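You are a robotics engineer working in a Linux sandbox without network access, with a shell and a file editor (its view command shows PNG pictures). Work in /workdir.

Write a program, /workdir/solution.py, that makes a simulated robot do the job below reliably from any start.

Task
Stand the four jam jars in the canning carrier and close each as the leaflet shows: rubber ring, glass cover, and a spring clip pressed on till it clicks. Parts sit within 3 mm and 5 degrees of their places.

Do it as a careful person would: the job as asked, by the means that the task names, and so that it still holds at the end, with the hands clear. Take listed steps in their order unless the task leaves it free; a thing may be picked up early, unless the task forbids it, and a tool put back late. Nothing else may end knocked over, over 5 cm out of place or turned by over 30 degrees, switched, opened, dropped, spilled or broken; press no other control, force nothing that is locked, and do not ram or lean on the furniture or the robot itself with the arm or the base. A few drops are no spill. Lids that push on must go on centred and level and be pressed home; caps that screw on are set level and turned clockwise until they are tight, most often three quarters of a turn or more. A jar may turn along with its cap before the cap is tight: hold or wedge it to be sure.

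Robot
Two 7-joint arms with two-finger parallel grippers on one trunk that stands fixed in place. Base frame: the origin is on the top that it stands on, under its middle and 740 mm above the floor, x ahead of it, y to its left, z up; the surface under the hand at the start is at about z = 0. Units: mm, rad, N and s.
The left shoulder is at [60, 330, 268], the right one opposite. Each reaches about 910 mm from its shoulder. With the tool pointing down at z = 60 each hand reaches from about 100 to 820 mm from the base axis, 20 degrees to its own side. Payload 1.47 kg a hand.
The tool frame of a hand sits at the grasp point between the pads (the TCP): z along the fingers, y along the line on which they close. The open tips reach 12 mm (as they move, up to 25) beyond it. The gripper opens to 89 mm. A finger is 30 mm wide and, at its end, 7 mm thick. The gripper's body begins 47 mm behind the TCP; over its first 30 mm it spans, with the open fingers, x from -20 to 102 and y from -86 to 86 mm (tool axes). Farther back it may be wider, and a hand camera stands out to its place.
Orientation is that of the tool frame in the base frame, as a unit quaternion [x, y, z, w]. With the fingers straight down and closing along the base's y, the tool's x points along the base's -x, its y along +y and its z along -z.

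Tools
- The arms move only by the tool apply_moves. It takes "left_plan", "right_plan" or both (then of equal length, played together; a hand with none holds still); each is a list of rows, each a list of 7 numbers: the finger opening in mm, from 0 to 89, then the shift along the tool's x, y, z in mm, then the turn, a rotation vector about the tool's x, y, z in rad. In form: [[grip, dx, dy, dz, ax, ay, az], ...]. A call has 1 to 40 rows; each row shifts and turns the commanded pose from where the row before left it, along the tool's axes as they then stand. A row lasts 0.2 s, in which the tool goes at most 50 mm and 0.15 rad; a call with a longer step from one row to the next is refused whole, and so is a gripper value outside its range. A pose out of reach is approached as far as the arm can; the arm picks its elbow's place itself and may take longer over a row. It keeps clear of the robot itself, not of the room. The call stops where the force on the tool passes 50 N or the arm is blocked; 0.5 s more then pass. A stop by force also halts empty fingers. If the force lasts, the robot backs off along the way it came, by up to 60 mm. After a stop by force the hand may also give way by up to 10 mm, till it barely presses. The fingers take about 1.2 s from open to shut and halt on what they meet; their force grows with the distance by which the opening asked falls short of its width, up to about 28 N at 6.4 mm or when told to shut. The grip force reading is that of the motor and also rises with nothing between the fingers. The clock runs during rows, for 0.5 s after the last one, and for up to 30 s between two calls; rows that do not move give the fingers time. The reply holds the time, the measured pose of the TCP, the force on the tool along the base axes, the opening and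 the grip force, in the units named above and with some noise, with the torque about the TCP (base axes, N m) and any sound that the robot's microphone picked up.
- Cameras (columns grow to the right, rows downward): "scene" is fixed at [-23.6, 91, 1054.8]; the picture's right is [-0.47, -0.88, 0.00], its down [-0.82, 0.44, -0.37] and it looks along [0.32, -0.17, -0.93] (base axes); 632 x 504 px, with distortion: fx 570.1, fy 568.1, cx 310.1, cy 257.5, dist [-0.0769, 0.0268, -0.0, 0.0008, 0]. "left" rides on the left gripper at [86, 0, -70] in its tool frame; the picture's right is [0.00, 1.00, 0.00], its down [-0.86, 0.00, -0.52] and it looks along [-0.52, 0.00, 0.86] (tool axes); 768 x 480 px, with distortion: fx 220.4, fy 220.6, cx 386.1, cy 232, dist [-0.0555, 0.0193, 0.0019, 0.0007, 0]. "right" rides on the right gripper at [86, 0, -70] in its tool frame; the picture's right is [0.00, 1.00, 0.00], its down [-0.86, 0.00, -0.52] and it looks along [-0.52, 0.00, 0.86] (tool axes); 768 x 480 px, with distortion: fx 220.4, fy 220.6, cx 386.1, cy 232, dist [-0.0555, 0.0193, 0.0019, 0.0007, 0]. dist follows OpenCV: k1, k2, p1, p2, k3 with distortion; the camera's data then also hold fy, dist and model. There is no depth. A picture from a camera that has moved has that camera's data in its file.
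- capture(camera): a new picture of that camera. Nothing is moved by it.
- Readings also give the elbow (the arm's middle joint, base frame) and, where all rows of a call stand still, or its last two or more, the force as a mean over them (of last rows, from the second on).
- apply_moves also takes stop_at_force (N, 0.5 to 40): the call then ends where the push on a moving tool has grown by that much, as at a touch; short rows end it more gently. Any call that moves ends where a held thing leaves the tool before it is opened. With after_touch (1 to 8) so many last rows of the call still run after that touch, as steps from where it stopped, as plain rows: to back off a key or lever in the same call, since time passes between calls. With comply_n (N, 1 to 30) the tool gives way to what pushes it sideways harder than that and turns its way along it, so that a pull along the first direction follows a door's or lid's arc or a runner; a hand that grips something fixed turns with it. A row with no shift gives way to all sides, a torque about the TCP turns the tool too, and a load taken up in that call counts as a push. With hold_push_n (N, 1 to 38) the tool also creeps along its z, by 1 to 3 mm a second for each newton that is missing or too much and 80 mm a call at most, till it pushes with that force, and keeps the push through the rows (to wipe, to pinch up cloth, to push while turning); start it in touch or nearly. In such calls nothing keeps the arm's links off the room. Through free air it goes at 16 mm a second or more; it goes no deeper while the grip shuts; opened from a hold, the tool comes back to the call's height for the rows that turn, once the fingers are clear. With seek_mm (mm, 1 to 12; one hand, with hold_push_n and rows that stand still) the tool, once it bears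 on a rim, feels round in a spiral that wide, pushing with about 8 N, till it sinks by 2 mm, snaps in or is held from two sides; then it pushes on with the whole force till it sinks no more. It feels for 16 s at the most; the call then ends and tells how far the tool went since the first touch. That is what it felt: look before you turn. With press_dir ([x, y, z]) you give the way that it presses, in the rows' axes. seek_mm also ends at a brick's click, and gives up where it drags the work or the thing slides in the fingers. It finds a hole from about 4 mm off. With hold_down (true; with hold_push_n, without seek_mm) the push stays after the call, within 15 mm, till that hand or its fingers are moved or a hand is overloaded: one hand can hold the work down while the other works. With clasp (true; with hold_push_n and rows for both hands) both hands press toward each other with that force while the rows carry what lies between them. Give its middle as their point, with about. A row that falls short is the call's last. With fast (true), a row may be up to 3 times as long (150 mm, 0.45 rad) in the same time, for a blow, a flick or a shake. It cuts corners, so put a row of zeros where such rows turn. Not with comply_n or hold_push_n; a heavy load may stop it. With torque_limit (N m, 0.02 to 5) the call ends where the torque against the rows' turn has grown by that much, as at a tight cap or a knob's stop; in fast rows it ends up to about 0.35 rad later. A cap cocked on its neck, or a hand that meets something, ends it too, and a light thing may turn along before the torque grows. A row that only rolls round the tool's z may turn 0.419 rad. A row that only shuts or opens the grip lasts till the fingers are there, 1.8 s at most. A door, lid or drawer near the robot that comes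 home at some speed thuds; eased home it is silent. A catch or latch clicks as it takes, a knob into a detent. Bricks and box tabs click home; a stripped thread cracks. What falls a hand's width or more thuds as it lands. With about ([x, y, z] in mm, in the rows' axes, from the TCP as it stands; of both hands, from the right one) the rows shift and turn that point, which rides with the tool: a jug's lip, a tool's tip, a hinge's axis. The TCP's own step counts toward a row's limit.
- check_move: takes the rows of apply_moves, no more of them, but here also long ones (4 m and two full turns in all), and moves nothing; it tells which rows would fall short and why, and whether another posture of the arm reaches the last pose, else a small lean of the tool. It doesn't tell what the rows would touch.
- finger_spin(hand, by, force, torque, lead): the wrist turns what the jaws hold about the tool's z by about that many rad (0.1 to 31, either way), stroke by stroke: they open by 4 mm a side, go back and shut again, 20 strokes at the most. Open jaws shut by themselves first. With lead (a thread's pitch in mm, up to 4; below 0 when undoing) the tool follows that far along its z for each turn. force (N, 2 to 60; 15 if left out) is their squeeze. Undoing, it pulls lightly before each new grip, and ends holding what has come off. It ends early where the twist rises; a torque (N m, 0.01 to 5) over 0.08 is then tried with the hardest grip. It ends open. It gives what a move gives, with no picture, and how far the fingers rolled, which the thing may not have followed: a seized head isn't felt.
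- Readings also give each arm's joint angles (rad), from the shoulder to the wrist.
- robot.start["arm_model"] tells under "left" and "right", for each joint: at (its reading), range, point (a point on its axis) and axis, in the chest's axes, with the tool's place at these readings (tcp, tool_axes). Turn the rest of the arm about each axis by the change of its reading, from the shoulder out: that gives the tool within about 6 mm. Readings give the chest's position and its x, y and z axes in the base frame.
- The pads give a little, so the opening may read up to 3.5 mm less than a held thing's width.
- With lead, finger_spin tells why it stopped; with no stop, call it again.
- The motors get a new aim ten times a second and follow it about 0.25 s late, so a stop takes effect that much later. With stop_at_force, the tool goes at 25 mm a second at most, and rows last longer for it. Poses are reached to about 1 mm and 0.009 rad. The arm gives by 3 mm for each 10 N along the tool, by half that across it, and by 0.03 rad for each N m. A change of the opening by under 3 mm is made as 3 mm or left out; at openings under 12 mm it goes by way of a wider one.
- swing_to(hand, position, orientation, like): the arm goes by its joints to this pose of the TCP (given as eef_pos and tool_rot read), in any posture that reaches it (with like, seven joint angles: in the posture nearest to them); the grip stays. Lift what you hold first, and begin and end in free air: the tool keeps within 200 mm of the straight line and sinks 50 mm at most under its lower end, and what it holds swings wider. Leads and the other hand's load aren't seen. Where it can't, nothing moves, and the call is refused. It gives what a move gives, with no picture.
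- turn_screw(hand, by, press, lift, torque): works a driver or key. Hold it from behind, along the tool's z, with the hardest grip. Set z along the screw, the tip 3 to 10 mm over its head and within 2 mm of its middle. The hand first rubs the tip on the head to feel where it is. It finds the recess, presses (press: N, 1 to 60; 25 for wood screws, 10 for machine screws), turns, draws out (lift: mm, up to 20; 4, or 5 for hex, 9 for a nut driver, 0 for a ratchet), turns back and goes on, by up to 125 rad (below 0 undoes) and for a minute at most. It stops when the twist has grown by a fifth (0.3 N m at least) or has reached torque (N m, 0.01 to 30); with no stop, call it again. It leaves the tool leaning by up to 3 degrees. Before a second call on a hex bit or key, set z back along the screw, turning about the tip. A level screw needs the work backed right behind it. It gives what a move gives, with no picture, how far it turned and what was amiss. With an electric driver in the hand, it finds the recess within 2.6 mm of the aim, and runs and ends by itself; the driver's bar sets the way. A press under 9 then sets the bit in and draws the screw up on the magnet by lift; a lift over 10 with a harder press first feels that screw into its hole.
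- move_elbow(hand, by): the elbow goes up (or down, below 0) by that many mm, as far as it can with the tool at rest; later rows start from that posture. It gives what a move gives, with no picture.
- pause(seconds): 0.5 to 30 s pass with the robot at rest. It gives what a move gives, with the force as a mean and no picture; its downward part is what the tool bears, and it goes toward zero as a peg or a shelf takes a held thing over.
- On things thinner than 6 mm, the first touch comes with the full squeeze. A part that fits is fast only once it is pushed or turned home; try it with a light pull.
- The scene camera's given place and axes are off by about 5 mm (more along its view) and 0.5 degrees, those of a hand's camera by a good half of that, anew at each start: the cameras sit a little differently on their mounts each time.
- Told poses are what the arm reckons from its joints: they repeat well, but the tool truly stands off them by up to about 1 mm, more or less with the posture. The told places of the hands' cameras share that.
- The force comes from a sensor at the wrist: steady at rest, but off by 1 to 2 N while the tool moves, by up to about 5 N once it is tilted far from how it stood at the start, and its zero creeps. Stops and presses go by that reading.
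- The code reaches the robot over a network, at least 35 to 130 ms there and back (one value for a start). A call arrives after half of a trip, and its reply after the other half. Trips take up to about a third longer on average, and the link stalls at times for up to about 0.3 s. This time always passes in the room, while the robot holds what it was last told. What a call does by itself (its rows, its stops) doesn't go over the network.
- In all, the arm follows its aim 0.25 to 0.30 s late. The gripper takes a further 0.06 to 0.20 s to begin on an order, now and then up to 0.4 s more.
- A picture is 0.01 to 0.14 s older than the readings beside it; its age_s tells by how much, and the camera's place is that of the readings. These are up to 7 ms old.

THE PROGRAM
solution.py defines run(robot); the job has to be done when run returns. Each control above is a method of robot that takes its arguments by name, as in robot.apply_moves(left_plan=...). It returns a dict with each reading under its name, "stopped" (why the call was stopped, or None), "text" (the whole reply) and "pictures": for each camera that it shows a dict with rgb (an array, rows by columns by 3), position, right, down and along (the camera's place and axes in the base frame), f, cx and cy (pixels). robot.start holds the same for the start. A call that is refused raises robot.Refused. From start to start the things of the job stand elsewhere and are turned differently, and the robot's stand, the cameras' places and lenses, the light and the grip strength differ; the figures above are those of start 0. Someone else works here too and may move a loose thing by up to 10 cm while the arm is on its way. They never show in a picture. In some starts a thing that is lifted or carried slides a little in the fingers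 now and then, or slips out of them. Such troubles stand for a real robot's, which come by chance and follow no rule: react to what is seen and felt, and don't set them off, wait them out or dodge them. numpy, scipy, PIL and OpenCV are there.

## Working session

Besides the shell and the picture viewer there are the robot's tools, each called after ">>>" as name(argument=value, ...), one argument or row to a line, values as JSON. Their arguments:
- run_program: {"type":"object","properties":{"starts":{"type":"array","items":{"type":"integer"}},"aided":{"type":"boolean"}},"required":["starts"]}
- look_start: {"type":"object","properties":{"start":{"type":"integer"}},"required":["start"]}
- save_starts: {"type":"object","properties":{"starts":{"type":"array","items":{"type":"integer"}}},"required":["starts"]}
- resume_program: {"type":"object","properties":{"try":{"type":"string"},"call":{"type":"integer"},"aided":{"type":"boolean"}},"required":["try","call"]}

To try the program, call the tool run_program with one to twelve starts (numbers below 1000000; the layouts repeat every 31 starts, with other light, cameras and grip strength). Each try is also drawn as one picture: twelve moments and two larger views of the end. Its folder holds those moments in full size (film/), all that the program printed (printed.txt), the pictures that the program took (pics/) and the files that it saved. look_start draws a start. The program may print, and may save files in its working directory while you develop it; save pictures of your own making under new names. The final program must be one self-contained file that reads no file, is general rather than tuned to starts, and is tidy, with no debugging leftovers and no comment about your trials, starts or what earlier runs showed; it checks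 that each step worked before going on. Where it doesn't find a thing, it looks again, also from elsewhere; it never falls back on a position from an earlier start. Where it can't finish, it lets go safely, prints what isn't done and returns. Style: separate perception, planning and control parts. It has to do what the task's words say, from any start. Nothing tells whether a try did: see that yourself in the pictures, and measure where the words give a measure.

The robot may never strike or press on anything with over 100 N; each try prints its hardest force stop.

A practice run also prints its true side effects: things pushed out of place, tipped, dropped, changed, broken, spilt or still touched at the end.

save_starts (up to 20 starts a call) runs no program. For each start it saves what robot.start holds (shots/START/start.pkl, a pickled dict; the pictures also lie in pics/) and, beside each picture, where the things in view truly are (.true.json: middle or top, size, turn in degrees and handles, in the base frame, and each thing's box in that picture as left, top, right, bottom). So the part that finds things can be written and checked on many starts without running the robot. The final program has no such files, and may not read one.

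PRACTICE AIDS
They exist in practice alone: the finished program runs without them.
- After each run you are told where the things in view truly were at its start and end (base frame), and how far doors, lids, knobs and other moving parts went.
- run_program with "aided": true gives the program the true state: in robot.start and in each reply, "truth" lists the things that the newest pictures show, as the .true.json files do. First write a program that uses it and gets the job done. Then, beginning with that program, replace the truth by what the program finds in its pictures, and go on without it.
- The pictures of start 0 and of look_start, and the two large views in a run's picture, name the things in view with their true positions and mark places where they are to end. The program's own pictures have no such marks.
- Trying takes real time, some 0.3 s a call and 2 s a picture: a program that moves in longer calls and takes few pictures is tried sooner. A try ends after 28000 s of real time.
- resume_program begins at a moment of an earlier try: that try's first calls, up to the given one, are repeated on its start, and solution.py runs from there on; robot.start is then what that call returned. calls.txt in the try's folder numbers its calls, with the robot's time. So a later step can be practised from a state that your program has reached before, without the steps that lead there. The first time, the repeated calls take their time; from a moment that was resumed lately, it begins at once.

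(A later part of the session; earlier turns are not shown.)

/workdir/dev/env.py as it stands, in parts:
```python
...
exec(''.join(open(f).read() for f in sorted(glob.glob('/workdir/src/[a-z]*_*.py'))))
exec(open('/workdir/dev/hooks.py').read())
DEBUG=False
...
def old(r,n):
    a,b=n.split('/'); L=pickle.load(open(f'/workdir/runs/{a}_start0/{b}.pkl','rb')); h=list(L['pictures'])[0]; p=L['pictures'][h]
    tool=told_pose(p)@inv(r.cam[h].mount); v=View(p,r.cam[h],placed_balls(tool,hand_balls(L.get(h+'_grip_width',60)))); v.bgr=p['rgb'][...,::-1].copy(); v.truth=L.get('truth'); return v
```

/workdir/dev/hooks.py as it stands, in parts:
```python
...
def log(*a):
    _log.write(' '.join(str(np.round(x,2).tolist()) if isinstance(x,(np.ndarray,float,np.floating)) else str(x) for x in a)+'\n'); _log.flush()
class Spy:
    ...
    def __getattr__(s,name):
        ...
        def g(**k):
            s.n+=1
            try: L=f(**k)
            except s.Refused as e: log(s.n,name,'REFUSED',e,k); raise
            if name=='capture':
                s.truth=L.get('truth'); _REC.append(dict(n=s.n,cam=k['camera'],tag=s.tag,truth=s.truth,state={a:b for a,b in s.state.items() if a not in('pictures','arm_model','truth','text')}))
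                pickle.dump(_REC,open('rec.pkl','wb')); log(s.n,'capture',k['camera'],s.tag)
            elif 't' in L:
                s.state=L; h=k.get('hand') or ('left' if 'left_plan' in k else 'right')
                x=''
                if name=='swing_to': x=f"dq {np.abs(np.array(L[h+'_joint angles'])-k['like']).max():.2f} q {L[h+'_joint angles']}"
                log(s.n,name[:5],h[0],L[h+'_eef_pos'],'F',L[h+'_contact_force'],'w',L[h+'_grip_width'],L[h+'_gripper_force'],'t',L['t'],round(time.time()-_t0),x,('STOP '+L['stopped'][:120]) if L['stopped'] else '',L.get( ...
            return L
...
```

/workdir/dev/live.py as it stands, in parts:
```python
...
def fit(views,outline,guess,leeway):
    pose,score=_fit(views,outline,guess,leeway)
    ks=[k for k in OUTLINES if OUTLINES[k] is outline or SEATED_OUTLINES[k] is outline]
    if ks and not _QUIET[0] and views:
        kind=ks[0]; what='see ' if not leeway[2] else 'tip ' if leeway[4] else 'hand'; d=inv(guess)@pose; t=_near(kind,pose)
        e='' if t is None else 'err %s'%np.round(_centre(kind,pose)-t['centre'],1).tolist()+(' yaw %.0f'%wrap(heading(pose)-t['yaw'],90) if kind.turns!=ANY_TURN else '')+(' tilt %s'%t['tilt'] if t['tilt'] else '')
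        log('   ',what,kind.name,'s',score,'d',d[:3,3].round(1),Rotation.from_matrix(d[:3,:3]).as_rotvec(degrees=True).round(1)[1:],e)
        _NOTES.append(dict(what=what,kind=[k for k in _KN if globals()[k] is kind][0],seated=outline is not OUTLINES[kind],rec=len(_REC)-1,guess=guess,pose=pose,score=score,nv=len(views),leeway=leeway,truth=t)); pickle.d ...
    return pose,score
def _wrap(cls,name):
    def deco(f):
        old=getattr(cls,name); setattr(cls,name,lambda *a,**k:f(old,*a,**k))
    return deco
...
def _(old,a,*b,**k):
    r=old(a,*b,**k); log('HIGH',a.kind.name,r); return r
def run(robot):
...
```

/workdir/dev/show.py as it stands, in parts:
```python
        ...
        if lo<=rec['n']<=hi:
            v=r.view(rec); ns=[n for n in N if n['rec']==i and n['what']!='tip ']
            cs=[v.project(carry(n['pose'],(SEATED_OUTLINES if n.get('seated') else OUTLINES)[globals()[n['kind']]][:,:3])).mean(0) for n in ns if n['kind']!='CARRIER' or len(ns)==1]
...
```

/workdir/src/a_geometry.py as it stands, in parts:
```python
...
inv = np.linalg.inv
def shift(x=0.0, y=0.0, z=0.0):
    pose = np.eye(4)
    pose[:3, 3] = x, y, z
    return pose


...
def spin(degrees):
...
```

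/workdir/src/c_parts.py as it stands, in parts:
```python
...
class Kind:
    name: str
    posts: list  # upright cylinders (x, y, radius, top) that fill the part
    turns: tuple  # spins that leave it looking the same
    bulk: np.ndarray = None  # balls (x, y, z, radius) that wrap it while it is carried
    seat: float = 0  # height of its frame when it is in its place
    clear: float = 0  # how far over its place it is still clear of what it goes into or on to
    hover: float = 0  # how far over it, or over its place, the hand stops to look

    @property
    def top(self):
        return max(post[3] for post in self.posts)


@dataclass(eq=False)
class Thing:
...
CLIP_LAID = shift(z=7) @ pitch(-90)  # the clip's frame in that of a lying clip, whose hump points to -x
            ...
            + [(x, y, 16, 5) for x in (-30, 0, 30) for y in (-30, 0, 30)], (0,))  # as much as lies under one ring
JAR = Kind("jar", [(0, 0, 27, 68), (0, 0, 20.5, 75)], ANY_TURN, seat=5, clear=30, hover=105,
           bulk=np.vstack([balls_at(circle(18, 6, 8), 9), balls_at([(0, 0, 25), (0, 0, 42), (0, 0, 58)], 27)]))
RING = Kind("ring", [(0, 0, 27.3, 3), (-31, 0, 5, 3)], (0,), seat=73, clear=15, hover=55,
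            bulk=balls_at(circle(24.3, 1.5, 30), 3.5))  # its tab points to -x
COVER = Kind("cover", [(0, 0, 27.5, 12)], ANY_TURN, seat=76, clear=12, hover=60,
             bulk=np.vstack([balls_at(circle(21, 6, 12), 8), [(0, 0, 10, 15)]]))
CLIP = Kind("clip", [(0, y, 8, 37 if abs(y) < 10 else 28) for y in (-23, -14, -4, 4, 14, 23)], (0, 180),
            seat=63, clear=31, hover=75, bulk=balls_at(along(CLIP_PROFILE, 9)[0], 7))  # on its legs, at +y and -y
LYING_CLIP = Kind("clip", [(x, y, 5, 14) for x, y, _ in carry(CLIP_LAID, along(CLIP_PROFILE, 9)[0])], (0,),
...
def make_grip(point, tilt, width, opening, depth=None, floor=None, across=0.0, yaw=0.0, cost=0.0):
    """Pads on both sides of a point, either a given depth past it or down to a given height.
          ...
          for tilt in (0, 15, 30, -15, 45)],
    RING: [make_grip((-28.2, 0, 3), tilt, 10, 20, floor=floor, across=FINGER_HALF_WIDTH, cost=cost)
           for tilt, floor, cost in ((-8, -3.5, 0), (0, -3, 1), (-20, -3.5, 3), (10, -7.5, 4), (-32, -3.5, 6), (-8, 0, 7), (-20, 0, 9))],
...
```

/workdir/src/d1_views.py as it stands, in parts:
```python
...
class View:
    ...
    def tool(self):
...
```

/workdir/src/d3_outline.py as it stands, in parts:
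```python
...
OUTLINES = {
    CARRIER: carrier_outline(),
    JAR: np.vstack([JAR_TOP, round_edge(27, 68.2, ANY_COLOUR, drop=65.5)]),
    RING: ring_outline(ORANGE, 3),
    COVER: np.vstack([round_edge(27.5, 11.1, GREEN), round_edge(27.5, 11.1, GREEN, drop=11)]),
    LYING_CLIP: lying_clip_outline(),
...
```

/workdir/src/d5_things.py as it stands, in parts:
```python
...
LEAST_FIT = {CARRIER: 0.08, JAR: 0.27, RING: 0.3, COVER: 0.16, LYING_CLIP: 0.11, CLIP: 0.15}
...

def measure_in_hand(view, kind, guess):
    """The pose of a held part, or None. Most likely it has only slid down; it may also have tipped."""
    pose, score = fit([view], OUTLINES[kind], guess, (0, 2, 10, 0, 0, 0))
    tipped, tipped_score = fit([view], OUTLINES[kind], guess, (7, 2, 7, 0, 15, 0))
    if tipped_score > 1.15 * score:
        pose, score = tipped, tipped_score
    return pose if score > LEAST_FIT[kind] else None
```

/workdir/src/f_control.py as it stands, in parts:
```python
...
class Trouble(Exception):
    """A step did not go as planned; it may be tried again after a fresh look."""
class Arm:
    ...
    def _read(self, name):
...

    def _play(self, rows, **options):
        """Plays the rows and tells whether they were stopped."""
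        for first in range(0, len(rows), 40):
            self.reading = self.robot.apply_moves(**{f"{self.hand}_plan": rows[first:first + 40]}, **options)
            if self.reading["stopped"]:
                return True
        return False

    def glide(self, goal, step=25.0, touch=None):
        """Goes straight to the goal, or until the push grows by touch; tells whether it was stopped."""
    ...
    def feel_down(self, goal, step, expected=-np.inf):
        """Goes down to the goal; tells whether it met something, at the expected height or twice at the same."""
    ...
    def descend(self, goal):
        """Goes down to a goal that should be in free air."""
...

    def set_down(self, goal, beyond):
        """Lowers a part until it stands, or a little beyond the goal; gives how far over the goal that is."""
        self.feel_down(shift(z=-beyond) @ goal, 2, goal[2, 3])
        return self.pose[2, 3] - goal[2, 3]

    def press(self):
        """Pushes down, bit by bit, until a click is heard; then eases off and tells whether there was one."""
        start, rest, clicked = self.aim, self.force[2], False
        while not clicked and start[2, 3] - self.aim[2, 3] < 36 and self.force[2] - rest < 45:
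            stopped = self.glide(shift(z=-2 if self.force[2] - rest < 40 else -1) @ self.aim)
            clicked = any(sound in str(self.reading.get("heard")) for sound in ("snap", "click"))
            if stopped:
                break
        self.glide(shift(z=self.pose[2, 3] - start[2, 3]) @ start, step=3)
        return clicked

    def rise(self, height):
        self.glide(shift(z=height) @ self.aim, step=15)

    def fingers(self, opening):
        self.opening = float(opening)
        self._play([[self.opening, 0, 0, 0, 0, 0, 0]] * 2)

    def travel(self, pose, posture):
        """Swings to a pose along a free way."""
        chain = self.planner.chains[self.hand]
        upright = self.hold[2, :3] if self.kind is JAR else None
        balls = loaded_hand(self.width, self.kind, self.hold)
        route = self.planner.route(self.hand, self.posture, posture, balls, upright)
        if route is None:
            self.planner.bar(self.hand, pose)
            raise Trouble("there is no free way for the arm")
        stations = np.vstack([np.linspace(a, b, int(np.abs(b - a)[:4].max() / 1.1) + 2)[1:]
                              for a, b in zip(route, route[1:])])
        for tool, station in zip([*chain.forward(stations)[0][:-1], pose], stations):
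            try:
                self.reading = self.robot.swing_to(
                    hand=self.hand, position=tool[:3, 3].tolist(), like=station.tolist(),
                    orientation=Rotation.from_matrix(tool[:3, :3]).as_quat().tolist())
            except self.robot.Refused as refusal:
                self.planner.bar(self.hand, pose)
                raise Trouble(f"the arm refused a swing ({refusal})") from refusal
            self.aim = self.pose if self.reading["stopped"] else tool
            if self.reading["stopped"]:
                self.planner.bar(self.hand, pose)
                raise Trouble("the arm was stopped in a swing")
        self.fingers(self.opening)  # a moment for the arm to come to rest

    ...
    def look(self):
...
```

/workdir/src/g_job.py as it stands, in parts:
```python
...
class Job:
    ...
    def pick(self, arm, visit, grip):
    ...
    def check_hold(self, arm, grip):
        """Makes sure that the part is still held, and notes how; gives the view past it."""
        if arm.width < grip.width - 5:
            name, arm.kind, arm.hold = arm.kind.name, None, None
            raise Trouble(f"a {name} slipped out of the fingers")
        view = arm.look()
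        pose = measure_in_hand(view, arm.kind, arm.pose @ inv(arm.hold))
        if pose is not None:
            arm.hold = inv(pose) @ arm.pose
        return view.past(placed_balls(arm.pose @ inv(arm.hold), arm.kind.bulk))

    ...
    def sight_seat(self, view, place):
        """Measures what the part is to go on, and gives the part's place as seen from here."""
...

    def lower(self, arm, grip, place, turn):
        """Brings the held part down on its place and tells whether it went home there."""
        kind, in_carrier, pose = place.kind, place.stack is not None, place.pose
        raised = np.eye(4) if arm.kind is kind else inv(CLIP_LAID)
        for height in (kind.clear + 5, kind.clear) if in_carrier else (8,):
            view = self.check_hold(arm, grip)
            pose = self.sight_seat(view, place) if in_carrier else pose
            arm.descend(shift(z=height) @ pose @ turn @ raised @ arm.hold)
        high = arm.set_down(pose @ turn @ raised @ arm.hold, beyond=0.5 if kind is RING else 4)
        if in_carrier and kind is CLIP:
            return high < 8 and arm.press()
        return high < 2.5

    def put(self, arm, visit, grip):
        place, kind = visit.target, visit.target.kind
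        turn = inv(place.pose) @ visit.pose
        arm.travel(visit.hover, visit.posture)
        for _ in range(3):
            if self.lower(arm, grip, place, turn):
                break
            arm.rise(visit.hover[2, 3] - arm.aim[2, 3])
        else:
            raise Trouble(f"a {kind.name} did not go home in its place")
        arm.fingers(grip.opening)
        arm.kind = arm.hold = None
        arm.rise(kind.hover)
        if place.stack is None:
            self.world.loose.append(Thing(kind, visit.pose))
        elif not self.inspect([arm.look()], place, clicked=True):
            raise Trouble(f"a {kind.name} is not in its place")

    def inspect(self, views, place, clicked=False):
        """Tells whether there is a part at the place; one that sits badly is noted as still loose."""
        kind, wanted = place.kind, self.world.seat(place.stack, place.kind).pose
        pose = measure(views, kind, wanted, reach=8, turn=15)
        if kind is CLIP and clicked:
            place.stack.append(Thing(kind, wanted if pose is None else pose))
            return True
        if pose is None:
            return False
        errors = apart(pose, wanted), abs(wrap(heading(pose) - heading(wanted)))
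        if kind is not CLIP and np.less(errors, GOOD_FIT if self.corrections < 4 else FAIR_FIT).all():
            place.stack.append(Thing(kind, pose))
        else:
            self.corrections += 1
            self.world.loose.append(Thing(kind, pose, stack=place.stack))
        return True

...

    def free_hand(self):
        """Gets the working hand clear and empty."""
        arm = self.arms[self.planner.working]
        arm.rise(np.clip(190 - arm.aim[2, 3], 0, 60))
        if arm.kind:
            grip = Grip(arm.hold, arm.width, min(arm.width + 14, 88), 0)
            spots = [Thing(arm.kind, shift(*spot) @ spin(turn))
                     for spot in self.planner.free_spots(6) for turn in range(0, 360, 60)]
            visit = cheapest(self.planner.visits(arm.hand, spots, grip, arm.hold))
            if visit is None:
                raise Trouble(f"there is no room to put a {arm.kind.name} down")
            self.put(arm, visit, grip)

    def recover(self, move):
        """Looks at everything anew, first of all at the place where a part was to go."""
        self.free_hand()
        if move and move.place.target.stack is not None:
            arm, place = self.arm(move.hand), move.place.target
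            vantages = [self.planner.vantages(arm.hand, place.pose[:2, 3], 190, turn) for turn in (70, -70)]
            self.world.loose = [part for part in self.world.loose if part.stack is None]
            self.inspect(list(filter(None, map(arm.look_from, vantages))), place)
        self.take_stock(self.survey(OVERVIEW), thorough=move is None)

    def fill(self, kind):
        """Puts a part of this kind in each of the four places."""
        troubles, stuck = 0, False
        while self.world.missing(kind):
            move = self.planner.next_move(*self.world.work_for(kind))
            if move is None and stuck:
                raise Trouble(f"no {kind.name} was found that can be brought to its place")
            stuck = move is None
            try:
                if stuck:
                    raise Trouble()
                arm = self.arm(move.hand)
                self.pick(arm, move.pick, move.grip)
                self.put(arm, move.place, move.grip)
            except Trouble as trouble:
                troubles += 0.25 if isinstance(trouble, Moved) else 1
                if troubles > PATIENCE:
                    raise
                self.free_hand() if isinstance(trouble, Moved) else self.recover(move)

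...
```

```bash
cd /workdir && python3 - <<'EOF'
import re
def sub(path, old, new):
    s=open(path).read(); assert s.count(old)==1,(path,old,s.count(old)); open(path,'w').write(s.replace(old,new))

s=open('src/d5_things.py').read()
i=s.index('def measure_in_hand')
s=s[:i]+'''def measure_in_hand(view, kind, guess):
    """The pose of a held part, or None. Only a clearly better fit is taken as a sign that it slid or tipped."""
    closing = np.abs(view.tool[:3, 1] @ guess[:3, :3]) > 0.7
    best, best_score = fit([view], OUTLINES[kind], guess, (2, 2, 2, 0, 0, 0))
    for slide, tip in ((10, 0), (7, 15)):
        pose, score = fit([view], OUTLINES[kind], guess, np.r_[np.where(closing, 2, slide), tip * closing])
        if score > 1.2 * best_score:
            best, best_score = pose, score
    return best if best_score > LEAST_FIT[kind] else None
'''
open('src/d5_things.py','w').write(s)

sub('src/c_parts.py','make_grip((-28.2, 0, 3), tilt','make_grip((-29.2, 0, 3), tilt')

sub('src/f_control.py','''    def _play(self''','''    @property
    def torque(self):
        return 1000 * self._read("wrist_torque")

    def _play(self''')
s=open('src/f_control.py').read()
a=s.index('    def set_down'); b=s.index('    def rise')
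s=s[:a]+'''    def set_down(self, goal, beyond):
        """Lowers a part bit by bit until it stands, or to a little beyond the goal.

        Gives how far over the goal it got, and the spot (x, y) on which it bears there.
        """
        force, torque, load = self.force[2], self.torque, 0
        height = self.aim[2, 3] - goal[2, 3]
        while height > -beyond and load < 2.5:
            height = max(height - (1.5 if load < 0.8 else 0.6), -beyond)
            if self.glide(shift(z=height) @ goal):
                raise Trouble("the hand met something on its way down")
            load = self.force[2] - force
        lever = np.cross((0, 0, 1), self.torque - torque) / max(load, 1)
        return self.pose[2, 3] - goal[2, 3], (self.pose[:3, 3] + lever)[:2]

    def press(self):
        """Pushes straight down, bit by bit, until a click is heard; then eases off and tells whether there was one."""
        start, spot, rest, clicked = self.aim, self.pose[:2, 3], self.force[2], False
        while not clicked and start[2, 3] - self.aim[2, 3] < 36 and self.force[2] - rest < 45:
            drift = self.pose[:2, 3] - spot
            stopped = self.glide(shift(*-0.5 * drift, -2 if self.force[2] - rest < 40 else -1) @ self.aim)
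            clicked = any(sound in str(self.reading.get("heard")) for sound in ("snap", "click"))
            if stopped:
                break
        self.glide(shift(z=self.pose[2, 3] - start[2, 3]) @ start, step=3)
        return clicked

'''+s[b:]
open('src/f_control.py','w').write(s)

sub('src/g_job.py','''        pose = measure_in_hand(view, arm.kind, arm.pose @ inv(arm.hold))
        if pose is not None:
            arm.hold = inv(pose) @ arm.pose
''','''        pose = measure_in_hand(view, arm.kind, view.tool @ inv(arm.hold))
        if pose is not None:
            arm.hold = inv(pose) @ view.tool
''')
s=open('src/g_job.py').read()
a=s.index('    def lower'); b=s.index('    def inspect')
s=s[:a]+'''    def lower(self, arm, grip, place, turn):
        """Brings the held part down on its place and tells whether it went home there."""
        kind, in_carrier, pose = place.kind, place.stack is not None, place.pose
        raised = np.eye(4) if arm.kind is kind else inv(CLIP_LAID)
        for height in (kind.clear + 5, kind.clear) if in_carrier else (6,):
            view = self.check_hold(arm, grip)
            pose = self.sight_seat(view, place) if in_carrier else pose
            arm.descend(shift(z=height) @ pose @ turn @ raised @ arm.hold)
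        goal = pose @ turn @ raised @ arm.hold
        if not in_carrier:
            return arm.set_down(goal, 5)[0] < 5
        return self.feel_home(arm, kind, goal, pose[:2, 3]) and (kind is not CLIP or arm.press())

    def feel_home(self, arm, kind, goal, middle):
        """Sets a part down; where it catches on a rim, lifts it and tries again a little to that side."""
        for _ in range(4):
            high, bearing = arm.set_down(goal, beyond=0.5 if kind is RING else 4)
            if high < kind.home:
                return True
            arm.glide(shift(z=high + 2.5) @ goal)
            side = (bearing - middle) / np.linalg.norm(bearing - middle)
            goal = shift(*kind.nudge * side) @ goal
            arm.glide(shift(z=high + 2.5) @ goal)
        return False

    def put(self, arm, visit, grip):
        place, kind = visit.target, visit.target.kind
        turn = inv(place.pose) @ visit.pose
        arm.travel(visit.hover, visit.posture)
        for _ in range(2):
            if self.lower(arm, grip, place, turn):
                break
            arm.rise(visit.hover[2, 3] - arm.aim[2, 3])
        else:
            raise Trouble(f"a {kind.name} did not go home in its place")
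        arm.release(grip.opening, kind.hover)
        if place.stack is None:
            self.world.loose.append(Thing(kind, visit.pose))
        elif not self.inspect([arm.look()], place, clicked=True):
            raise Trouble(f"a {kind.name} is not in its place")

'''+s[b:]
a=s.index('    def free_hand'); b=s.index('    def recover')
s=s[:a]+'''    def free_hand(self, move):
        """Gets the working hand clear, and puts what it holds back where it was taken from."""
        arm = self.arms[self.planner.working]
        arm.rise(np.clip(190 - arm.aim[2, 3], 0, 60))
        if arm.kind:
            arm.travel(move.pick.hover, move.pick.posture)
            goal = move.pick.pose @ arm.hold
            arm.feel_down(shift(z=6) @ goal, 5)
            arm.set_down(goal, 3)
            arm.release(move.grip.opening, arm.kind.hover)

'''+s[b:]
s=s.replace("        self.free_hand()\n        if move and","        self.free_hand(move)\n        if move and").replace("self.free_hand() if","self.free_hand(move) if")
open('src/g_job.py','w').write(s)
sub('src/f_control.py','''    def travel(self''','''    def release(self, opening, rise):
        self.fingers(opening)
        self.kind = self.hold = None
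        self.rise(rise)

    def travel(self''')
sub('src/c_parts.py','''    hover: float = 0  # how far over it, or over its place, the hand stops to look
''','''    hover: float = 0  # how far over it, or over its place, the hand stops to look
    home: float = 0  # how far over its place it may come to rest without being caught on a rim
    nudge: float = 0  # how far it is shifted toward the spot at which it caught
''')
sub('src/c_parts.py','clear=30, hover=105,','clear=30, hover=105, home=5, nudge=-1.5,')
sub('src/c_parts.py','clear=15, hover=55,','clear=15, hover=55, home=3.5, nudge=0.9,')
sub('src/c_parts.py','clear=12, hover=60,','clear=12, hover=60, home=2.2, nudge=0.9,')
sub('src/c_parts.py','seat=63, clear=31, hover=75, bulk=','seat=63, clear=31, hover=75, home=8, nudge=1.2,\n            bulk=')

sub('dev/live.py',"r=old(a,*b,**k); log('HIGH',a.kind.name,r); return r","r=old(a,*b,**k); g=b[0]; log('HIGH',a.kind.name,r[0],'bear',r[1]-(g@inv(a.hold))[:2,3]); return r")
sub('dev/live.py',"what='see ' if not leeway[2] else 'tip ' if leeway[4] else 'hand'","what='see ' if not leeway[2] else 'tip ' if any(leeway[3:5]) else 'wide' if leeway[2]>3 else 'hand'")
sub('dev/hooks.py',"'F',L[h+'_contact_force'],","'F',L[h+'_contact_force'],'T',[round(100*x) for x in L[h+'_wrist_torque']],")
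sub('dev/show.py',"n['what']!='tip '","n['what'] not in ('tip ','wide')")
open('dev/probe.py','w').write('''
_probed=set()
@_wrap(Job,'feel_home')
def _(old,job,arm,kind,goal,middle):
    if kind not in _probed and kind is not JAR:
        _probed.add(kind); part=goal@inv(arm.hold); top=arm.aim[2,3]-goal[2,3]
        log('KEYS',list(arm.reading))
        for r in {RING:(1.5,),COVER:(1.5,2.5),CLIP:(1.5,3)}[kind]:
            for a in (0,180,90,270):
                d=(part@spin(a))[:2,0]*r; g=shift(*d)@goal
                arm.glide(shift(z=top)@g); high,b=arm.set_down(g,0.5 if kind is RING else 4)
                log('PROBE',kind.name,r,a,'high',high,'bear',(b-middle)@part[:2,:2],'F',arm.force@part[:3,:3],'off',(arm.pose[:2,3]-goal[:2,3])@part[:2,:2])
                arm.glide(shift(z=top)@g,step=5)
        arm.glide(shift(z=top)@goal)
    return old(job,arm,kind,goal,middle)
''')
EOF
./build.sh dev/hooks.py dev/live.py dev/probe.py
```

```text
(no output)
```

>>> run_program(
  starts=[0,2],
  aided=true,
)

```text
start 0: the program ran to its end; ended at 1099 s after 1058 calls; force stops 0; side effects: none; picture: runs/016_start0/film.png
truly, at the start (base frame, mm): canning carrier middle [243.0, -74.0, 33.0], turned -159.0 degrees; fresh jam jar middle [265.0, 118.0, 38.0], turned 5.0 degrees; rubber sealing ring middle [283.0, -255.0, 17.0], turned -89.0 degrees; glass cover middle [437.0, 281.0, 6.0], turned -44.0 degrees; fresh jam jar middle [274.0, 322.0, 38.0], turned -41.0 degrees; rubber sealing ring middle [280.0, -345.0, 17.0], turned -90.0 degrees; glass cover middle [427.0, 92.0, 6.0], turned 97.0 degrees; fresh jam jar middle [309.0, 222.0, 38.0], turned -119.0 degrees; rubber sealing ring middle [370.0, -255.0, 17.0], turned -90.0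 degrees; glass cover middle [413.0, 176.0, 6.0], turned -179.0 degrees; fresh jam jar middle [511.0, -142.0, 38.0], turned 75.0 degrees; rubber sealing ring middle [370.0, -345.0, 17.0], turned -90.0 degrees; glass cover middle [445.0, -19.0, 6.0], turned -130.0 degrees; spring clip middle [232.0, -527.0, 7.0], turned 44.0 degrees; spring clip middle [168.0, -359.0, 7.0], turned -150.0 degrees; spring clip middle [508.0, -380.0, 7.0], turned 129.0 degrees
truly, at the end (base frame, mm): canning carrier middle [243.0, -74.0, 33.0], turned -159.0 degrees; fresh jam jar middle [269.0, -18.0, 43.0], turned 9.0 degrees; rubber sealing ring middle [271.0, -22.0, 75.0], turned 19.0 degrees; glass cover middle [218.0, -129.0, 82.0], turned -65.0 degrees; fresh jam jar middle [298.0, -100.0, 43.0], turned -48.0 degrees; rubber sealing ring middle [190.0, -54.0, 75.0], turned 21.0 degrees; glass cover middle [189.0, -50.0, 82.0], turned 13.0 degrees; fresh jam jar middle [189.0, -49.0, 43.0], turned 157.0 degrees; rubber sealing ring middle [299.0, -105.0, 75.0], turned 21.0 degrees; glass cover middle [298.0, -101.0, 82.0], turned 84.0 degrees; fresh jam jar middle [219.0, -129.0, 43.0], turned 83.0 degrees; rubber sealing ring middle [221.0, -133.0, 75.0], turned 23.0 degrees; glass cover middle [270.0, -18.0, 82.0], turned -109.0 degrees; spring clip middle [232.0, -527.0, 7.0], turned 44.0 degrees; spring clip middle [168.0, -359.0, 7.0], turned -150.0 degrees; spring clip middle [219.0, -129.0, 83.0], turned 14.0 degrees
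Not done: no clip was found that can be brought to its place

start 2: the program ran to its end; ended at 1045 s after 804 calls; force stops 0; side effects: none; picture: runs/016_start2/film.png
truly, at the start (base frame, mm): canning carrier middle [284.0, 26.0, 33.0], turned -147.0 degrees; fresh jam jar middle [209.0, 423.0, 38.0], turned 106.0 degrees; rubber sealing ring middle [287.0, -170.0, 17.0], turned -91.0 degrees; glass cover middle [499.0, 180.0, 6.0], turned 43.0 degrees; fresh jam jar middle [482.0, 346.0, 38.0], turned 169.0 degrees; rubber sealing ring middle [281.0, -244.0, 17.0], turned -89.0 degrees; glass cover middle [282.0, 529.0, 6.0], turned -80.0 degrees; fresh jam jar middle [370.0, 253.0, 38.0], turned 62.0 degrees; rubber sealing ring middle [370.0, -155.0, 17.0], turned -90.0 degrees; glass cover middle [192.0, 253.0, 6.0], turned -173.0 degrees; fresh jam jar middle [348.0, 347.0, 38.0], turned 36.0 degrees; rubber sealing ring middle [369.0, -240.0, 17.0], turned -92.0 degrees; glass cover middle [505.0, 71.0, 6.0], turned -32.0 degrees; spring clip middle [579.0, -169.0, 7.0], turned 19.0 degrees; spring clip middle [460.0, -397.0, 7.0], turned 176.0 degrees; spring clip middle [490.0, -37.0, 7.0], turned 87.0 degrees
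truly, at the end (base frame, mm): canning carrier middle [284.0, 26.0, 33.0], turned -147.0 degrees; fresh jam jar middle [209.0, 423.0, 38.0], turned 106.0 degrees; rubber sealing ring middle [342.0, 18.0, 75.0], turned -147.0 degrees; glass cover middle [499.0, 180.0, 6.0], turned 43.0 degrees; fresh jam jar middle [296.0, 86.0, 43.0], turned 142.0 degrees; rubber sealing ring middle [292.0, 90.0, 75.0], turned -147.0 degrees; glass cover middle [282.0, 529.0, 6.0], turned -80.0 degrees; fresh jam jar middle [271.0, -32.0, 43.0], turned 65.0 degrees; rubber sealing ring middle [269.0, -27.0, 75.0], turned -148.0 degrees; glass cover middle [192.0, 253.0, 6.0], turned -173.0 degrees; fresh jam jar middle [344.0, 14.0, 43.0], turned -68.0 degrees; rubber sealing ring middle [229.0, 45.0, 26.0], turned -147.0 degrees; glass cover middle [505.0, 71.0, 6.0], turned -32.0 degrees; spring clip middle [579.0, -169.0, 7.0], turned 19.0 degrees; spring clip middle [460.0, -397.0, 7.0], turned 176.0 degrees; spring clip middle [490.0, -37.0, 7.0], turned 87.0 degrees
Not done: no ring was found that can be brought to its place
```

```bash
cd /workdir && for s in 0 2; do echo "== $s"; grep -n "MOVE\|TROUBLE\|PLACED\|HIGH\|ASKEW\|ABSENT\|END\|KEYS" runs/016_start$s/log.txt | sed -E 's/, /,/g; s/\.0([], ])/\1/g; s/ cost.*//' | cut -c1-110 | awk '{printf "%s | ", $0} /PLACED|TROUBLE|ABSENT|ASKEW/{print ""}' | cut -c1-420; done
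```

```text
== 0
65:MOVE left jar [266,119,0] -> seat [268,-18,5] tilt 0 w 54 | 144:HIGH jar -0.45 bear [9.87,-13.4] | 150:PLACED jar [0.3,-1.1] 0.0 | 
151:MOVE left jar [510,-142,0] -> seat [219,-128,5] tilt 0 w 54 | 231:HIGH jar -0.2 bear [-16.75,19.65] | 237:PLACED jar [-0.25,-1.15] 0.0 | 
238:MOVE left jar [310,223,0] -> seat [188,-49,5] tilt 0 w 54 | 317:HIGH jar -0.4 bear [-16.28,-1.05] | 323:PLACED jar [-0.1,-1] 0.0 | 
324:MOVE right jar [274,323,0] -> seat [298,-99,5] tilt 0 w 54 | 414:HIGH jar -0.35 bear [-22.9,9.85] | 420:PLACED jar [-0.95,0.75] 0.0 | 
421:MOVE right ring [287,-255,15] -> seat [269,-18,73] tilt 8 w 10 | 458:KEYS ['stopped','text','t','left_eef_pos','left_tool_rot','left_contact_force','left_wrist_torque','left_g | 485:HIGH ring 0.35 bear [15.4,-49.76] | 519:HIGH ring -0.15 bear [-45.81,29.38] | 547:HIGH ring -0.05 bear [28.27,-14.72] | 565:HIGH ring 6.05 bear [-17.87,-22.62] | 593:HIGH ring -0.05 bear [0.28,-16.18] | 599:PLACED ring [0.55,0.15] 0.7
600:MOVE right ring [284,-346,15] -> seat [189,-48,73] tilt 20 w 10 | 660:HIGH ring -0.1 bear [73.86,-36.33] | 666:PLACED ring [-0.45,0.55] -1.0 | 
667:MOVE right ring [374,-345,15] -> seat [219,-128,73] tilt 8 w 10 | 727:HIGH ring 0.4 bear [-4.72,-40.03] | 733:PLACED ring [-0.5,0.15] 0.55 | 
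734:MOVE right ring [374,-255,15] -> seat [298,-100,73] tilt 8 w 10 | 793:HIGH ring 0.1 bear [40.8,-14.66] | 799:PLACED ring [-0.2,-0.35] 0.44 | 
800:MOVE right cover [412,177,0] -> seat [187,-50,76] tilt 0 w 55 | 810:TROUBLE Trouble a cover is not where it was seen | 
821:ABSENT cover | 
863:MOVE left cover [444,-18,0] -> seat [269,-18,76] tilt 0 w 55 | 900:KEYS ['stopped','text','t','left_eef_pos','left_tool_rot','left_contact_force','left_wrist_torque','left_g | 923:HIGH cover 0 bear [-37.96,-6.82] | 947:HIGH cover -0.8 bear [22.57,-7.49] | 971:HIGH cover 1.6 bear [-29.93,-36.9] | 997:HIGH cover -1 bear [17.9,-2.5] | 1017:HIGH cover 2.8 bear [-35.5,-3.54] | 1045:HIGH cover -0.8 bear [14.85,-31.62] 
1124:MOVE left cover [426,92,0] -> seat [187,-50,76] tilt 0 w 55 | 1180:HIGH cover -0.45 bear [-11.02,-32.38] | 1186:PLACED cover [-0.9,-1.15] 0.0 | 
1187:MOVE left cover [467,173,0] -> seat [297,-100,76] tilt 0 w 55 | 1244:HIGH cover -0.45 bear [-10.25,-4.93] | 1250:PLACED cover [-0.8,-0] 0.0 | 
1251:MOVE left cover [436,282,0] -> seat [219,-130,76] tilt 0 w 55 | 1308:HIGH cover -1.35 bear [0.32,15.68] | 1314:PLACED cover [-0.65,-0.4] 0.0 | 
1315:MOVE right clip [493,-391,0] -> spot [160,105,0] tilt 55 w 61 | 1359:HIGH clip 1.26 bear [-24.51,12.45] | 1363:MOVE left clip [160,105,0] -> seat [220,-129,63] tilt 0 w 21.6 | 1404:KEYS ['stopped','text','t','left_eef_pos','left_tool_rot','left_contact_force','left_wrist_torque','left_ | 1449:HIGH clip 2.95 bear [-1.08,17.11] | 1495:HIGH clip 4.25 bear [-9.29,12.55] | 1539:HIGH clip 5.55 bear [-17.25,9.59] | 158
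1797:HIGH clip -2.35 bear [0.6,-28.8] | 1808:ASKEW clip | 
1850:NOMOVE [('clip',[221,-128])] | 1851:TROUBLE Trouble | 
1948:NOMOVE [('clip',[221,-128])] | 1949:TROUBLE Trouble no clip was found that can be brought to its place | 
1950:END cpu 57.37 | 
== 2
64:MOVE left jar [483,347,0] -> seat [296,86,5] tilt 0 w 54 | 145:HIGH jar -0.05 bear [14.82,-2.49] | 151:PLACED jar [0.7,0.15] 0.0 | 
152:MOVE left jar [370,253,0] -> seat [272,-32,5] tilt 0 w 54 | 231:HIGH jar -0.1 bear [-33.44,0.1] | 237:PLACED jar [0.35,-0.7] 0.0 | 
238:MOVE left jar [349,348,0] -> seat [225,39,5] tilt 0 w 54 | 248:TROUBLE Trouble a jar is not where it was seen | 
259:ABSENT jar | 
301:MOVE left jar [288,322,0] -> seat [225,39,5] tilt 0 w 54 | 320:TROUBLE Trouble a jar slipped out of the fingers | 
331:ASKEW jar | 
373:MOVE right jar [229,37,5] -> seat [225,39,5] tilt 0 w 54 | 379:TROUBLE Trouble a jar is not where it was seen | 
389:PLACED jar [-1.6,0.15] 0.0 | 
431:MOVE left jar [289,323,0] -> seat [343,14,5] tilt 0 w 54 | 510:HIGH jar 0.05 bear [-4.28,7.16] | 516:PLACED jar [0.35,-0.25] 0.0 | 
517:MOVE left ring [290,-169,15] -> seat [343,15,73] tilt 8 w 10 | 554:KEYS ['stopped','text','t','left_eef_pos','left_tool_rot','left_contact_force','left_wrist_torque','left_g | 579:HIGH ring 0.55 bear [-43.27,6.63] | 621:HIGH ring 0.05 bear [18.8,15.59] | 643:HIGH ring 5.85 bear [-0.79,7.64] | 671:HIGH ring 0.15 bear [-31.26,27.86] | 699:HIGH ring 0.15 bear [-25.78,14.31] | 705:PLACED ring [0.55,1.3] 0.0 | 
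706:MOVE left ring [374,-154,15] -> seat [272,-32,73] tilt 20 w 10 | 769:HIGH ring 0.5 bear [-8.8,-12.47] | 775:PLACED ring [-0.7,0.15] -1.44 | 
776:MOVE left ring [285,-244,15] -> seat [226,38,73] tilt 8 w 10 | 804:TROUBLE Trouble the jar is not where it was seen | 
821:HIGH ring 0.3 bear [-25.27,11.77] | 832:ABSENT ring | 
874:MOVE right ring [285,-241,15] -> seat [296,87,73] tilt 8 w 10 | 939:HIGH ring -0.2 bear [4.11,-19.56] | 945:PLACED ring [0.05,-0.75] -0.11 | 
946:MOVE right ring [373,-240,15] -> seat [226,38,73] tilt 8 w 10 | 1005:HIGH ring 0.2 bear [-13.29,36.29] | 1011:ABSENT ring | 
1012:TROUBLE Trouble a ring is not in its place | 
1022:ABSENT ring | 
1118:NOMOVE [] | 1119:TROUBLE Trouble | 
1217:NOMOVE [] | 1218:TROUBLE Trouble no ring was found that can be brought to its place | 
1219:END cpu 95.57 | 
```

```bash
cd /workdir && grep -h "PROBE" runs/016_start*/log.txt | sed -E 's/, /,/g'; grep -h KEYS runs/016_start0/log.txt | head -1
```

```text
PROBE ring 1.5 0 high 0.35 bear [-50.48,3.29] F [0.21,-0.29,0.2] off [1.92,0.23]
PROBE ring 1.5 180 high -0.15 bear [42.24,32.38] F [1.35,1.3,0.8] off [-1.28,-0.04]
PROBE ring 1.5 90 high -0.05 bear [-23.81,-19.69] F [-0.67,-0.07,1.9] off [0.33,1.38]
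PROBE ring 1.5 270 high 6.05 bear [-14.8,23.24] F [-1.29,0.28,2.4] off [0.84,-1.49]
PROBE cover 1.5 0 high 0.0 bear [-30.34,-21.77] F [-3.75,-1.9,4.2] off [0.65,-1.06]
PROBE cover 1.5 180 high -0.8 bear [22.16,2.42] F [-0.31,0.19,2.0] off [-1.88,-0.78]
PROBE cover 1.5 90 high 1.6 bear [-12.19,-44.42] F [-1.09,-2.46,2.3] off [-0.58,0.46]
PROBE cover 1.5 270 high -1.0 bear [17.35,3.55] F [-1.01,0.53,3.5] off [-0.38,-2.18]
PROBE cover 2.5 0 high 2.8 bear [-28.43,-17.77] F [-0.75,0.21,2.1] off [2.03,-0.23]
PROBE cover 2.5 180 high -0.8 bear [24.0,-22.76] F [-0.7,0.34,2.9] off [-2.65,-0.79]
PROBE cover 2.5 90 high 2.9 bear [-19.72,-10.57] F [-0.27,-0.12,2.0] off [-0.2,2.06]
PROBE cover 2.5 270 high -0.9 bear [20.49,2.66] F [-0.98,0.22,2.0] off [-0.13,-2.73]
PROBE clip 1.5 0 high 2.95 bear [-14.88,5.07] F [-0.48,-0.99,2.4] off [1.14,-0.7]
PROBE clip 1.5 180 high 4.25 bear [-16.53,-4.22] F [0.54,-1.38,3.2] off [-1.17,-0.57]
PROBE clip 1.5 90 high 5.55 bear [-15.1,-11.22] F [-0.12,-1.45,2.1] off [-0.3,0.6]
PROBE clip 1.5 270 high 5.25 bear [-29.18,-4.36] F [-0.01,-0.32,2.7] off [0.27,-1.86]
PROBE clip 3 0 high 3.95 bear [-9.16,22.85] F [-0.12,-0.6,2.2] off [2.82,-0.48]
PROBE clip 3 180 high 4.05 bear [-11.54,34.21] F [-0.36,-0.93,2.3] off [-3.12,-0.36]
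PROBE clip 3 90 high 8.15 bear [4.9,-6.15] F [-0.02,-2.02,2.6] off [0.19,2.44]
PROBE clip 3 270 high 8.75 bear [-6.96,-17.12] F [-0.54,-0.01,2.8] off [0.23,-2.81]
PROBE ring 1.5 0 high 0.55 bear [-27.68,-32.63] F [-0.83,0.19,2.9] off [1.89,-0.12]
PROBE ring 1.5 180 high 0.05 bear [-4.29,24.26] F [0.19,0.11,0.9] off [-1.08,0.62]
PROBE ring 1.5 90 high 5.85 bear [-6.83,5.01] F [-0.14,0.33,3.1] off [0.57,1.69]
PROBE ring 1.5 270 high 0.15 bear [-40.41,-12.47] F [-1.44,-0.38,4.0] off [0.57,-1.05]
KEYS ['stopped', 'text', 't', 'left_eef_pos', 'left_tool_rot', 'left_contact_force', 'left_wrist_torque', 'left_grip_width', 'left_gripper_force', 'left_joint angles', 'left_elbow', 'right_eef_pos', 'right_tool_rot', 'right_contact_force', 'right_wrist_torque', 'right_grip_width', 'right_gripper_force', 'right_joint angles', 'right_elbow', "right joints allow a turn about the tool's z of", 'chest position', 'chest axes', 'truth', 'pictures']
```

```bash
cd /workdir && grep -n "HIGH clip\|TROUBLE" runs/016_start0/log.txt | tail -8 | cut -c1-90; ./lg 016_start0 1363 1404 120 | grep -v "wide\|tip " | head -50
```

```text
1631:HIGH clip 3.95 bear [17.04, 19.49]
1677:HIGH clip 4.05 bear [28.95, 20.14]
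1723:HIGH clip 8.15 bear [-6.81, -7.83]
1763:HIGH clip 8.75 bear [-15.67, 1.49]
1778:TROUBLE Trouble the hand met something on its way down
1797:HIGH clip -2.35 bear [0.6, -28.8]
1851:TROUBLE Trouble
1949:TROUBLE Trouble no clip was found that can be brought to its place

MOVE left clip [160,105,0] -> seat [220,-129,63] tilt 0 w 21.6 cost 1.3 cpu 0.03
707 swing r [397.7,-63.7,342.6] F [0.7,0.1,-1] T [-5,11,1] w76.4 dq 0.01 
708 swing r [349.1,-330.9,520.8] F [0.5,-0.1,-1.2] T [2,8,3] w76.4 dq 0.01 
709 a r [349.6,-330,519.7] F [0.7,0.2,-1.2] T [-3,9,1] w76.4 
710 a l [350.2,330.4,519.6] F [-0.3,0,-0.2] T [-1,-5,0] w32 
711 swing l [326.2,156.7,330.5] F [-0.4,0.3,-0.4] T [-5,-3,0] w32 dq 0.01 
712 swing l [159.4,105.3,127.1] F [-0.3,0.2,-0.2] T [-2,-4,0] w32 dq 0.01 
713 a l [159.8,104.8,127.6] F [-0.3,0.1,0] T [0,-3,0] w32 
714 cap
 see clip s 0.48 d [-0.7,-2.1,0] [0,-0.2] err [0.5,0.6,-0.5] yaw -0
715 a l [158.4,107.1,68.9] F [-0.3,0.2,-0.1] T [-4,-4,-1] w32   aim [-0.1,0.5,0.7] 0.35
716 cap
 see clip s 0.46 d [0.5,-0.3,0] [0,-0.2] err [-0.1,0.3,-0.5] yaw -0
717 a l [158,107.3,52.9] F [-0.3,0.2,-0.1] T [-3,-3,0] w32   aim [0.1,1,0.4] 0.12
718 cap
 see clip s 0.49 d [0.3,-0.1,0] [0,0.3] err [-0.3,0.1,-0.5] yaw -0
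719 a l [157.9,107.3,52.9] F [-0.3,-0.1,0] T [0,-4,1] w21.6 
720 a l [158.2,107.1,127.9] F [-0.4,-0.1,-0.4] T [0,-4,-1] w21.6   aim [0.3,0.8,0.4] 0.16
721 cap
 hand clip s 0.36 d [-0.6,-0.6,-0.4] [0,0] err [-0.2,0.8,-0.4] yaw -1
722 swing l [220.2,-129.3,190.4] F [-0.4,0.2,-0.4] T [-3,-5,-1] w21.6 dq 0.07 
723 a l [220.2,-129.3,190.2] F [-0.4,0,-0.2] T [-1,-5,-1] w21.6 
724 cap
 hand clip s 0.52 d [0.7,0.2,0.6] [0,0] err [0.2,0.4,0] yaw -0
 see cover s 0.22 d [0.8,-0.6,0] [0,0] err [0.6,0.7,0]
725 a l [220.3,-126.6,151.6] F [-0.4,0.1,-0.3] T [0,-5,-1] w21.6   aim [-0.2,0.3,-0.1] 0.18
726 cap
 hand clip s 0.48 d [0.3,0.1,0.4] [0,0] err [0.3,0,0.8] yaw -0
 see cover s 0.29 d [-0.2,0.5,0] [0,0] err [0.2,0.3,0]
727 a l [220,-126.4,146.1] F [-0.4,0,-0.4] T [0,-4,0] w21.6   aim [0.1,0.7,-0.2] 0.18
KEYS ['stopped','text','t','left_eef_pos','left_tool_rot','left_contact_force','left_wrist_torque','left_grip_width','le
```

```bash
cd /workdir && ./lg 016_start2 301 332 140
```

```text
MOVE left jar [288,322,0] -> seat [225,39,5] tilt 0 w 54 cost 1.89 cpu 0.24
200 swing r [349.2,-330.7,520.1] F [-0.1,0,-0.3] T [0,-2,0] w88.7 dq 0.00 
201 a r [349.6,-330.3,519.9] F [-0.1,0.2,-0.3] T [-2,-2,0] w88.7 
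202 a l [349.9,329.9,519.9] F [0.3,0.4,0] T [-6,6,1] w78.3 
203 swing l [347.6,324.3,358.1] F [0,0.3,0.1] T [-4,0,-1] w78.3 dq 0.01 
204 swing l [288,321.8,168.9] F [0,0.1,0.2] T [-3,1,-1] w78.3 dq 0.02 
205 a l [288.2,321.9,169.2] F [-0.2,0.2,0] T [-3,-2,-1] w78.3 
206 cap
 see jar s 0.47 d [-0.8,-0.2,0] [0,0] err [0.3,0.6,-0.5]
207 a l [287,322.1,103.1] F [-0.2,0.2,0.1] T [-2,-2,-1] w78.3   aim [-0.3,0.5,0] 0.23
208 cap
 see jar s 0.54 d [-0.1,-0.1,0] [0,0] err [0.2,0.5,-0.5]
209 a l [287.1,322.3,64.3] F [-0.2,0.2,0.3] T [-4,-6,-1] w78.3   aim [-0.1,0.8,0.2] 0.11
210 cap
 see jar s 0.55 d [0.2,0.1,0] [0,0] err [0.4,0.6,-0.5]
211 a l [286.9,322.2,64.1] F [-0.1,-0.6,0.9] T [-7,-3,-1] w53.1 
212 a l [286.9,321.8,127.6] F [-0.1,0.4,0] T [-6,0,-1] w42.3 STOP5
TROUBLE Trouble a jar slipped out of the fingers
213 a l [286.4,322.1,187.8] F [-0.3,0.1,-0.3] T [-1,-4,-1] w42.3   aim [-0.5,0.3,0.2] 0.11
214 swing l [282.1,173.3,195.1] F [-0.3,0.3,0] T [-4,-4,-1] w42.3 dq 0.02 
215 swing l [180.7,31.5,189.6] F [0,0.1,0] T [-2,1,-1] w42.3 dq 0.01 
216 a l [181,31.8,189.7] F [0.1,0.2,0] T [-2,3,-1] w42.3 
217 cap
218 swing l [254.2,73.6,189.6] F [-0.3,0.1,-0.1] T [-3,-3,-1] w42.3 dq 0.00 
219 a l [253.9,73.2,189.8] F [-0.1,0.2,-0.1] T [-2,-2,0] w42.3 
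220 cap
 see jar s 0.27 d [-3.8,-2.2,0] [0,0] err [-42.1,69.1,-0.5]
ASKEW jar
221 a l [253.9,73.2,189.7] F [-0.3,0.2,-0.1] T [-4,-3,-1] w87.9 
```

```bash
cd /workdir && grep -h "STOP" runs/016_start*/log.txt | sed 's/.*STOP/STOP/' | cut -c1-160; ./lg 016_start0 1405 1452 110 | grep -v "wide\|tip " | tail -14;  ./lg 016_start0 1760 1810 120 | grep -v "wide\|tip "
```

```text
STOP stopped in row 1 (left hand): the held thing left the tool; the commanded pose is now the measured one 
STOP stopped in row 5 (left hand): the held thing left the tool; the commanded pose is now the measured one 
739 a l [220.3,-128,130.6] F [-0.4,-0.1,-0.4] T [3,-3,-1] w21.6   aim [-0.2,0.5,0.8] 0.18
740 a l [220.4,-127.9,128.1] F [-0.3,0,-0.3] T [1,-2,0] w21.6   aim [-0.1,0.6,-0.2] 0.18
741 a l [220.4,-128.1,127.1] F [-0.4,-0.3,-0.2] T [2,-1,0] w21.6   aim [-0.1,0.4,0.3] 0.18
742 a l [220.3,-128.4,125.9] F [-0.4,-0.3,0.4] T [0,2,1] w21.6   aim [-0.2,0.1,0.6] 0.21
743 a l [220.1,-128.2,124] F [-0.5,-0.1,-0.3] T [0,-4,0] w21.6   aim [-0.4,0.3,0.2] 0.18
744 a l [220.3,-128.1,122.6] F [-0.5,-0.1,-0.4] T [0,-5,-1] w21.6   aim [-0.2,0.4,0.3] 0.18
745 a l [220.4,-128.1,121.6] F [-0.5,-0.3,-0.2] T [3,-6,-1] w21.6   aim [-0.1,0.4,0.8] 0.18
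746 a l [219.9,-128,119.2] F [-0.7,-0.2,-0.4] T [3,-2,-1] w21.2   aim [-0.6,0.5,-0.1] 0.18
747 a l [219.9,-128.2,118.7] F [-0.9,-0.1,0.7] T [4,-2,-1] w21.2   aim [-0.6,0.3,0.9] 0.18
748 a l [219.9,-128.3,118.5] F [-1,0,2] T [4,-3,-1] w21.2   aim [-0.6,0.2,1.3] 0.18
749 a l [219.7,-128.4,118.3] F [-1.1,0.1,2.4] T [5,-4,-1] w21.2   aim [-0.8,0.1,1.7] 0.18
HIGH clip 2.95 bear [-1.08,17.11]
PROBE clip 1.5 0 high 2.95 bear [-14.88,5.07] F [-0.48,-0.99,2.4] off [1.14,-0.7]
750 a l [220.1,-128.5,147.3] F [-0.3,-0.1,-0.4] T [2,-4,0] w21.2   aim [-0.4,0,1] 0.21
  aim [0,0.1,2.2] 0.21
899 a l [217.4,-128.3,124.1] F [-0.2,0.5,2.8] T [5,-2,0] w17.6   aim [0.3,-0.1,3.3] 0.21
HIGH clip 8.75 bear [-15.67,1.49]
PROBE clip 3 270 high 8.75 bear [-6.96,-17.12] F [-0.54,-0.01,2.8] off [0.23,-2.81]
900 a l [216.9,-128.2,148.8] F [-0.5,-0.2,-0.8] T [3,-6,-1] w17.6   aim [-0.2,0,2.5] 0.21
901 a l [220,-127.1,148.7] F [-0.7,-0.2,-0.6] T [1,-10,-1] w17.6   aim [0.1,0,2.4] 0.21
902 a l [220.1,-127.3,148.3] F [-0.5,-0.2,0.9] T [0,-6,-1] w17.6   aim [0.2,-0.2,3.5] 0.21
903 a l [219.9,-127,146.4] F [-0.7,0,-0.3] T [0,-8,0] w17.2   aim [0,0.1,2.2] 0.26
904 a l [219.6,-127,145.2] F [-0.6,-0.1,-0.5] T [1,-6,0] w17.2   aim [-0.3,0.1,2.5] 0.21
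905 a l [219.2,-127.1,143.1] F [-1.2,-0.2,-0.1] T [1,-3,-1] w17.2   aim [-0.7,0,1.9] 0.21
906 a l [219.4,-126.9,141.7] F [-0.5,-0.1,-0.2] T [3,-6,-1] w4.4 STOP1
TROUBLE Trouble the hand met something on its way down
907 a l [219.9,-126.4,190.5] F [-0.4,-0.1,-0.6] T [1,-4,-1] w8.8   aim [0.5,0.5,0.5] 0.0
908 swing l [160.3,105.3,127.2] F [-0.3,-0.2,-0.4] T [3,-2,0] w8.8 dq 0.01 
909 a l [160.4,105.1,127.3] F [-0.5,-0.1,-0.4] T [1,-5,0] w8.8 
910 a l [161,105.7,58.7] F [-0.6,-0.2,-0.4] T [3,-8,0] w9.2   aim [-0.1,-0.6,0.4] 0.15
911 a l [160.8,106.1,57.7] F [-0.5,-0.2,-0.4] T [3,-6,0] w8.8   aim [-0.3,-0.2,0.9] 0.15
912 a l [160.9,105.7,55.6] F [-0.4,-0.1,-0.4] T [0,-4,0] w8.8   aim [-0.2,-0.6,0.3] 0.15
913 a l [160.8,106.2,54.5] F [-0.5,-0.1,-0.3] T [0,-5,0] w8.8   aim [-0.3,-0.1,0.7] 0.15
914 a l [160.7,106,52.6] F [-0.3,-0.4,-1.1] T [4,-6,1] w8.8   aim [-0.4,-0.3,0.3] 0.15
915 a l [160.6,106.5,51.1] F [-0.6,-0.1,-0.4] T [1,-8,0] w9.2   aim [-0.5,0.2,0.3] 0.15
916 a l [160.6,106.2,50] F [-0.6,0,-0.4] T [0,-8,0] w8.8   aim [-0.5,-0.1,0.7] 0.15
HIGH clip -2.35 bear [0.6,-28.8]
917 a l [160.6,106.3,49.9] F [-0.6,-0.1,-0.5] T [1,-8,0] w32 
918 a l [161.1,106.4,124.9] F [-0.5,-0.1,-0.7] T [2,-7,0] w32   aim [0,0.1,0.6] 0.15
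919 swing l [174.7,-128.9,189.1] F [-0.4,-0.1,-0.4] T [1,-5,-1] w32 dq 0.10 
920 a l [175,-128.6,189.3] F [-0.5,-0.1,-0.3] T [1,-6,-1] w32 
921 cap
922 swing l [255.6,-100.8,189.9] F [-0.7,-0.1,-0.5] T [1,-9,0] w32 dq 0.13 
923 a l [255.5,-100.8,190] F [-0.7,-0.2,-0.4] T [2,-8,0] w32 
924 cap
 see clip s 0.46 d [0.7,-1.3,0] [0,-7.3] err [2.2,1.4,-1.5] yaw -0
ASKEW clip
925 a l [255.5,-100.8,189.9] F [-0.7,-0.1,-0.4] T [0,-8,0] w87.6 
926 swing l [380.9,90.3,330.1] F [0,0.4,-0.2] T [-2,2,-1] w87.6 dq 0.00 
```

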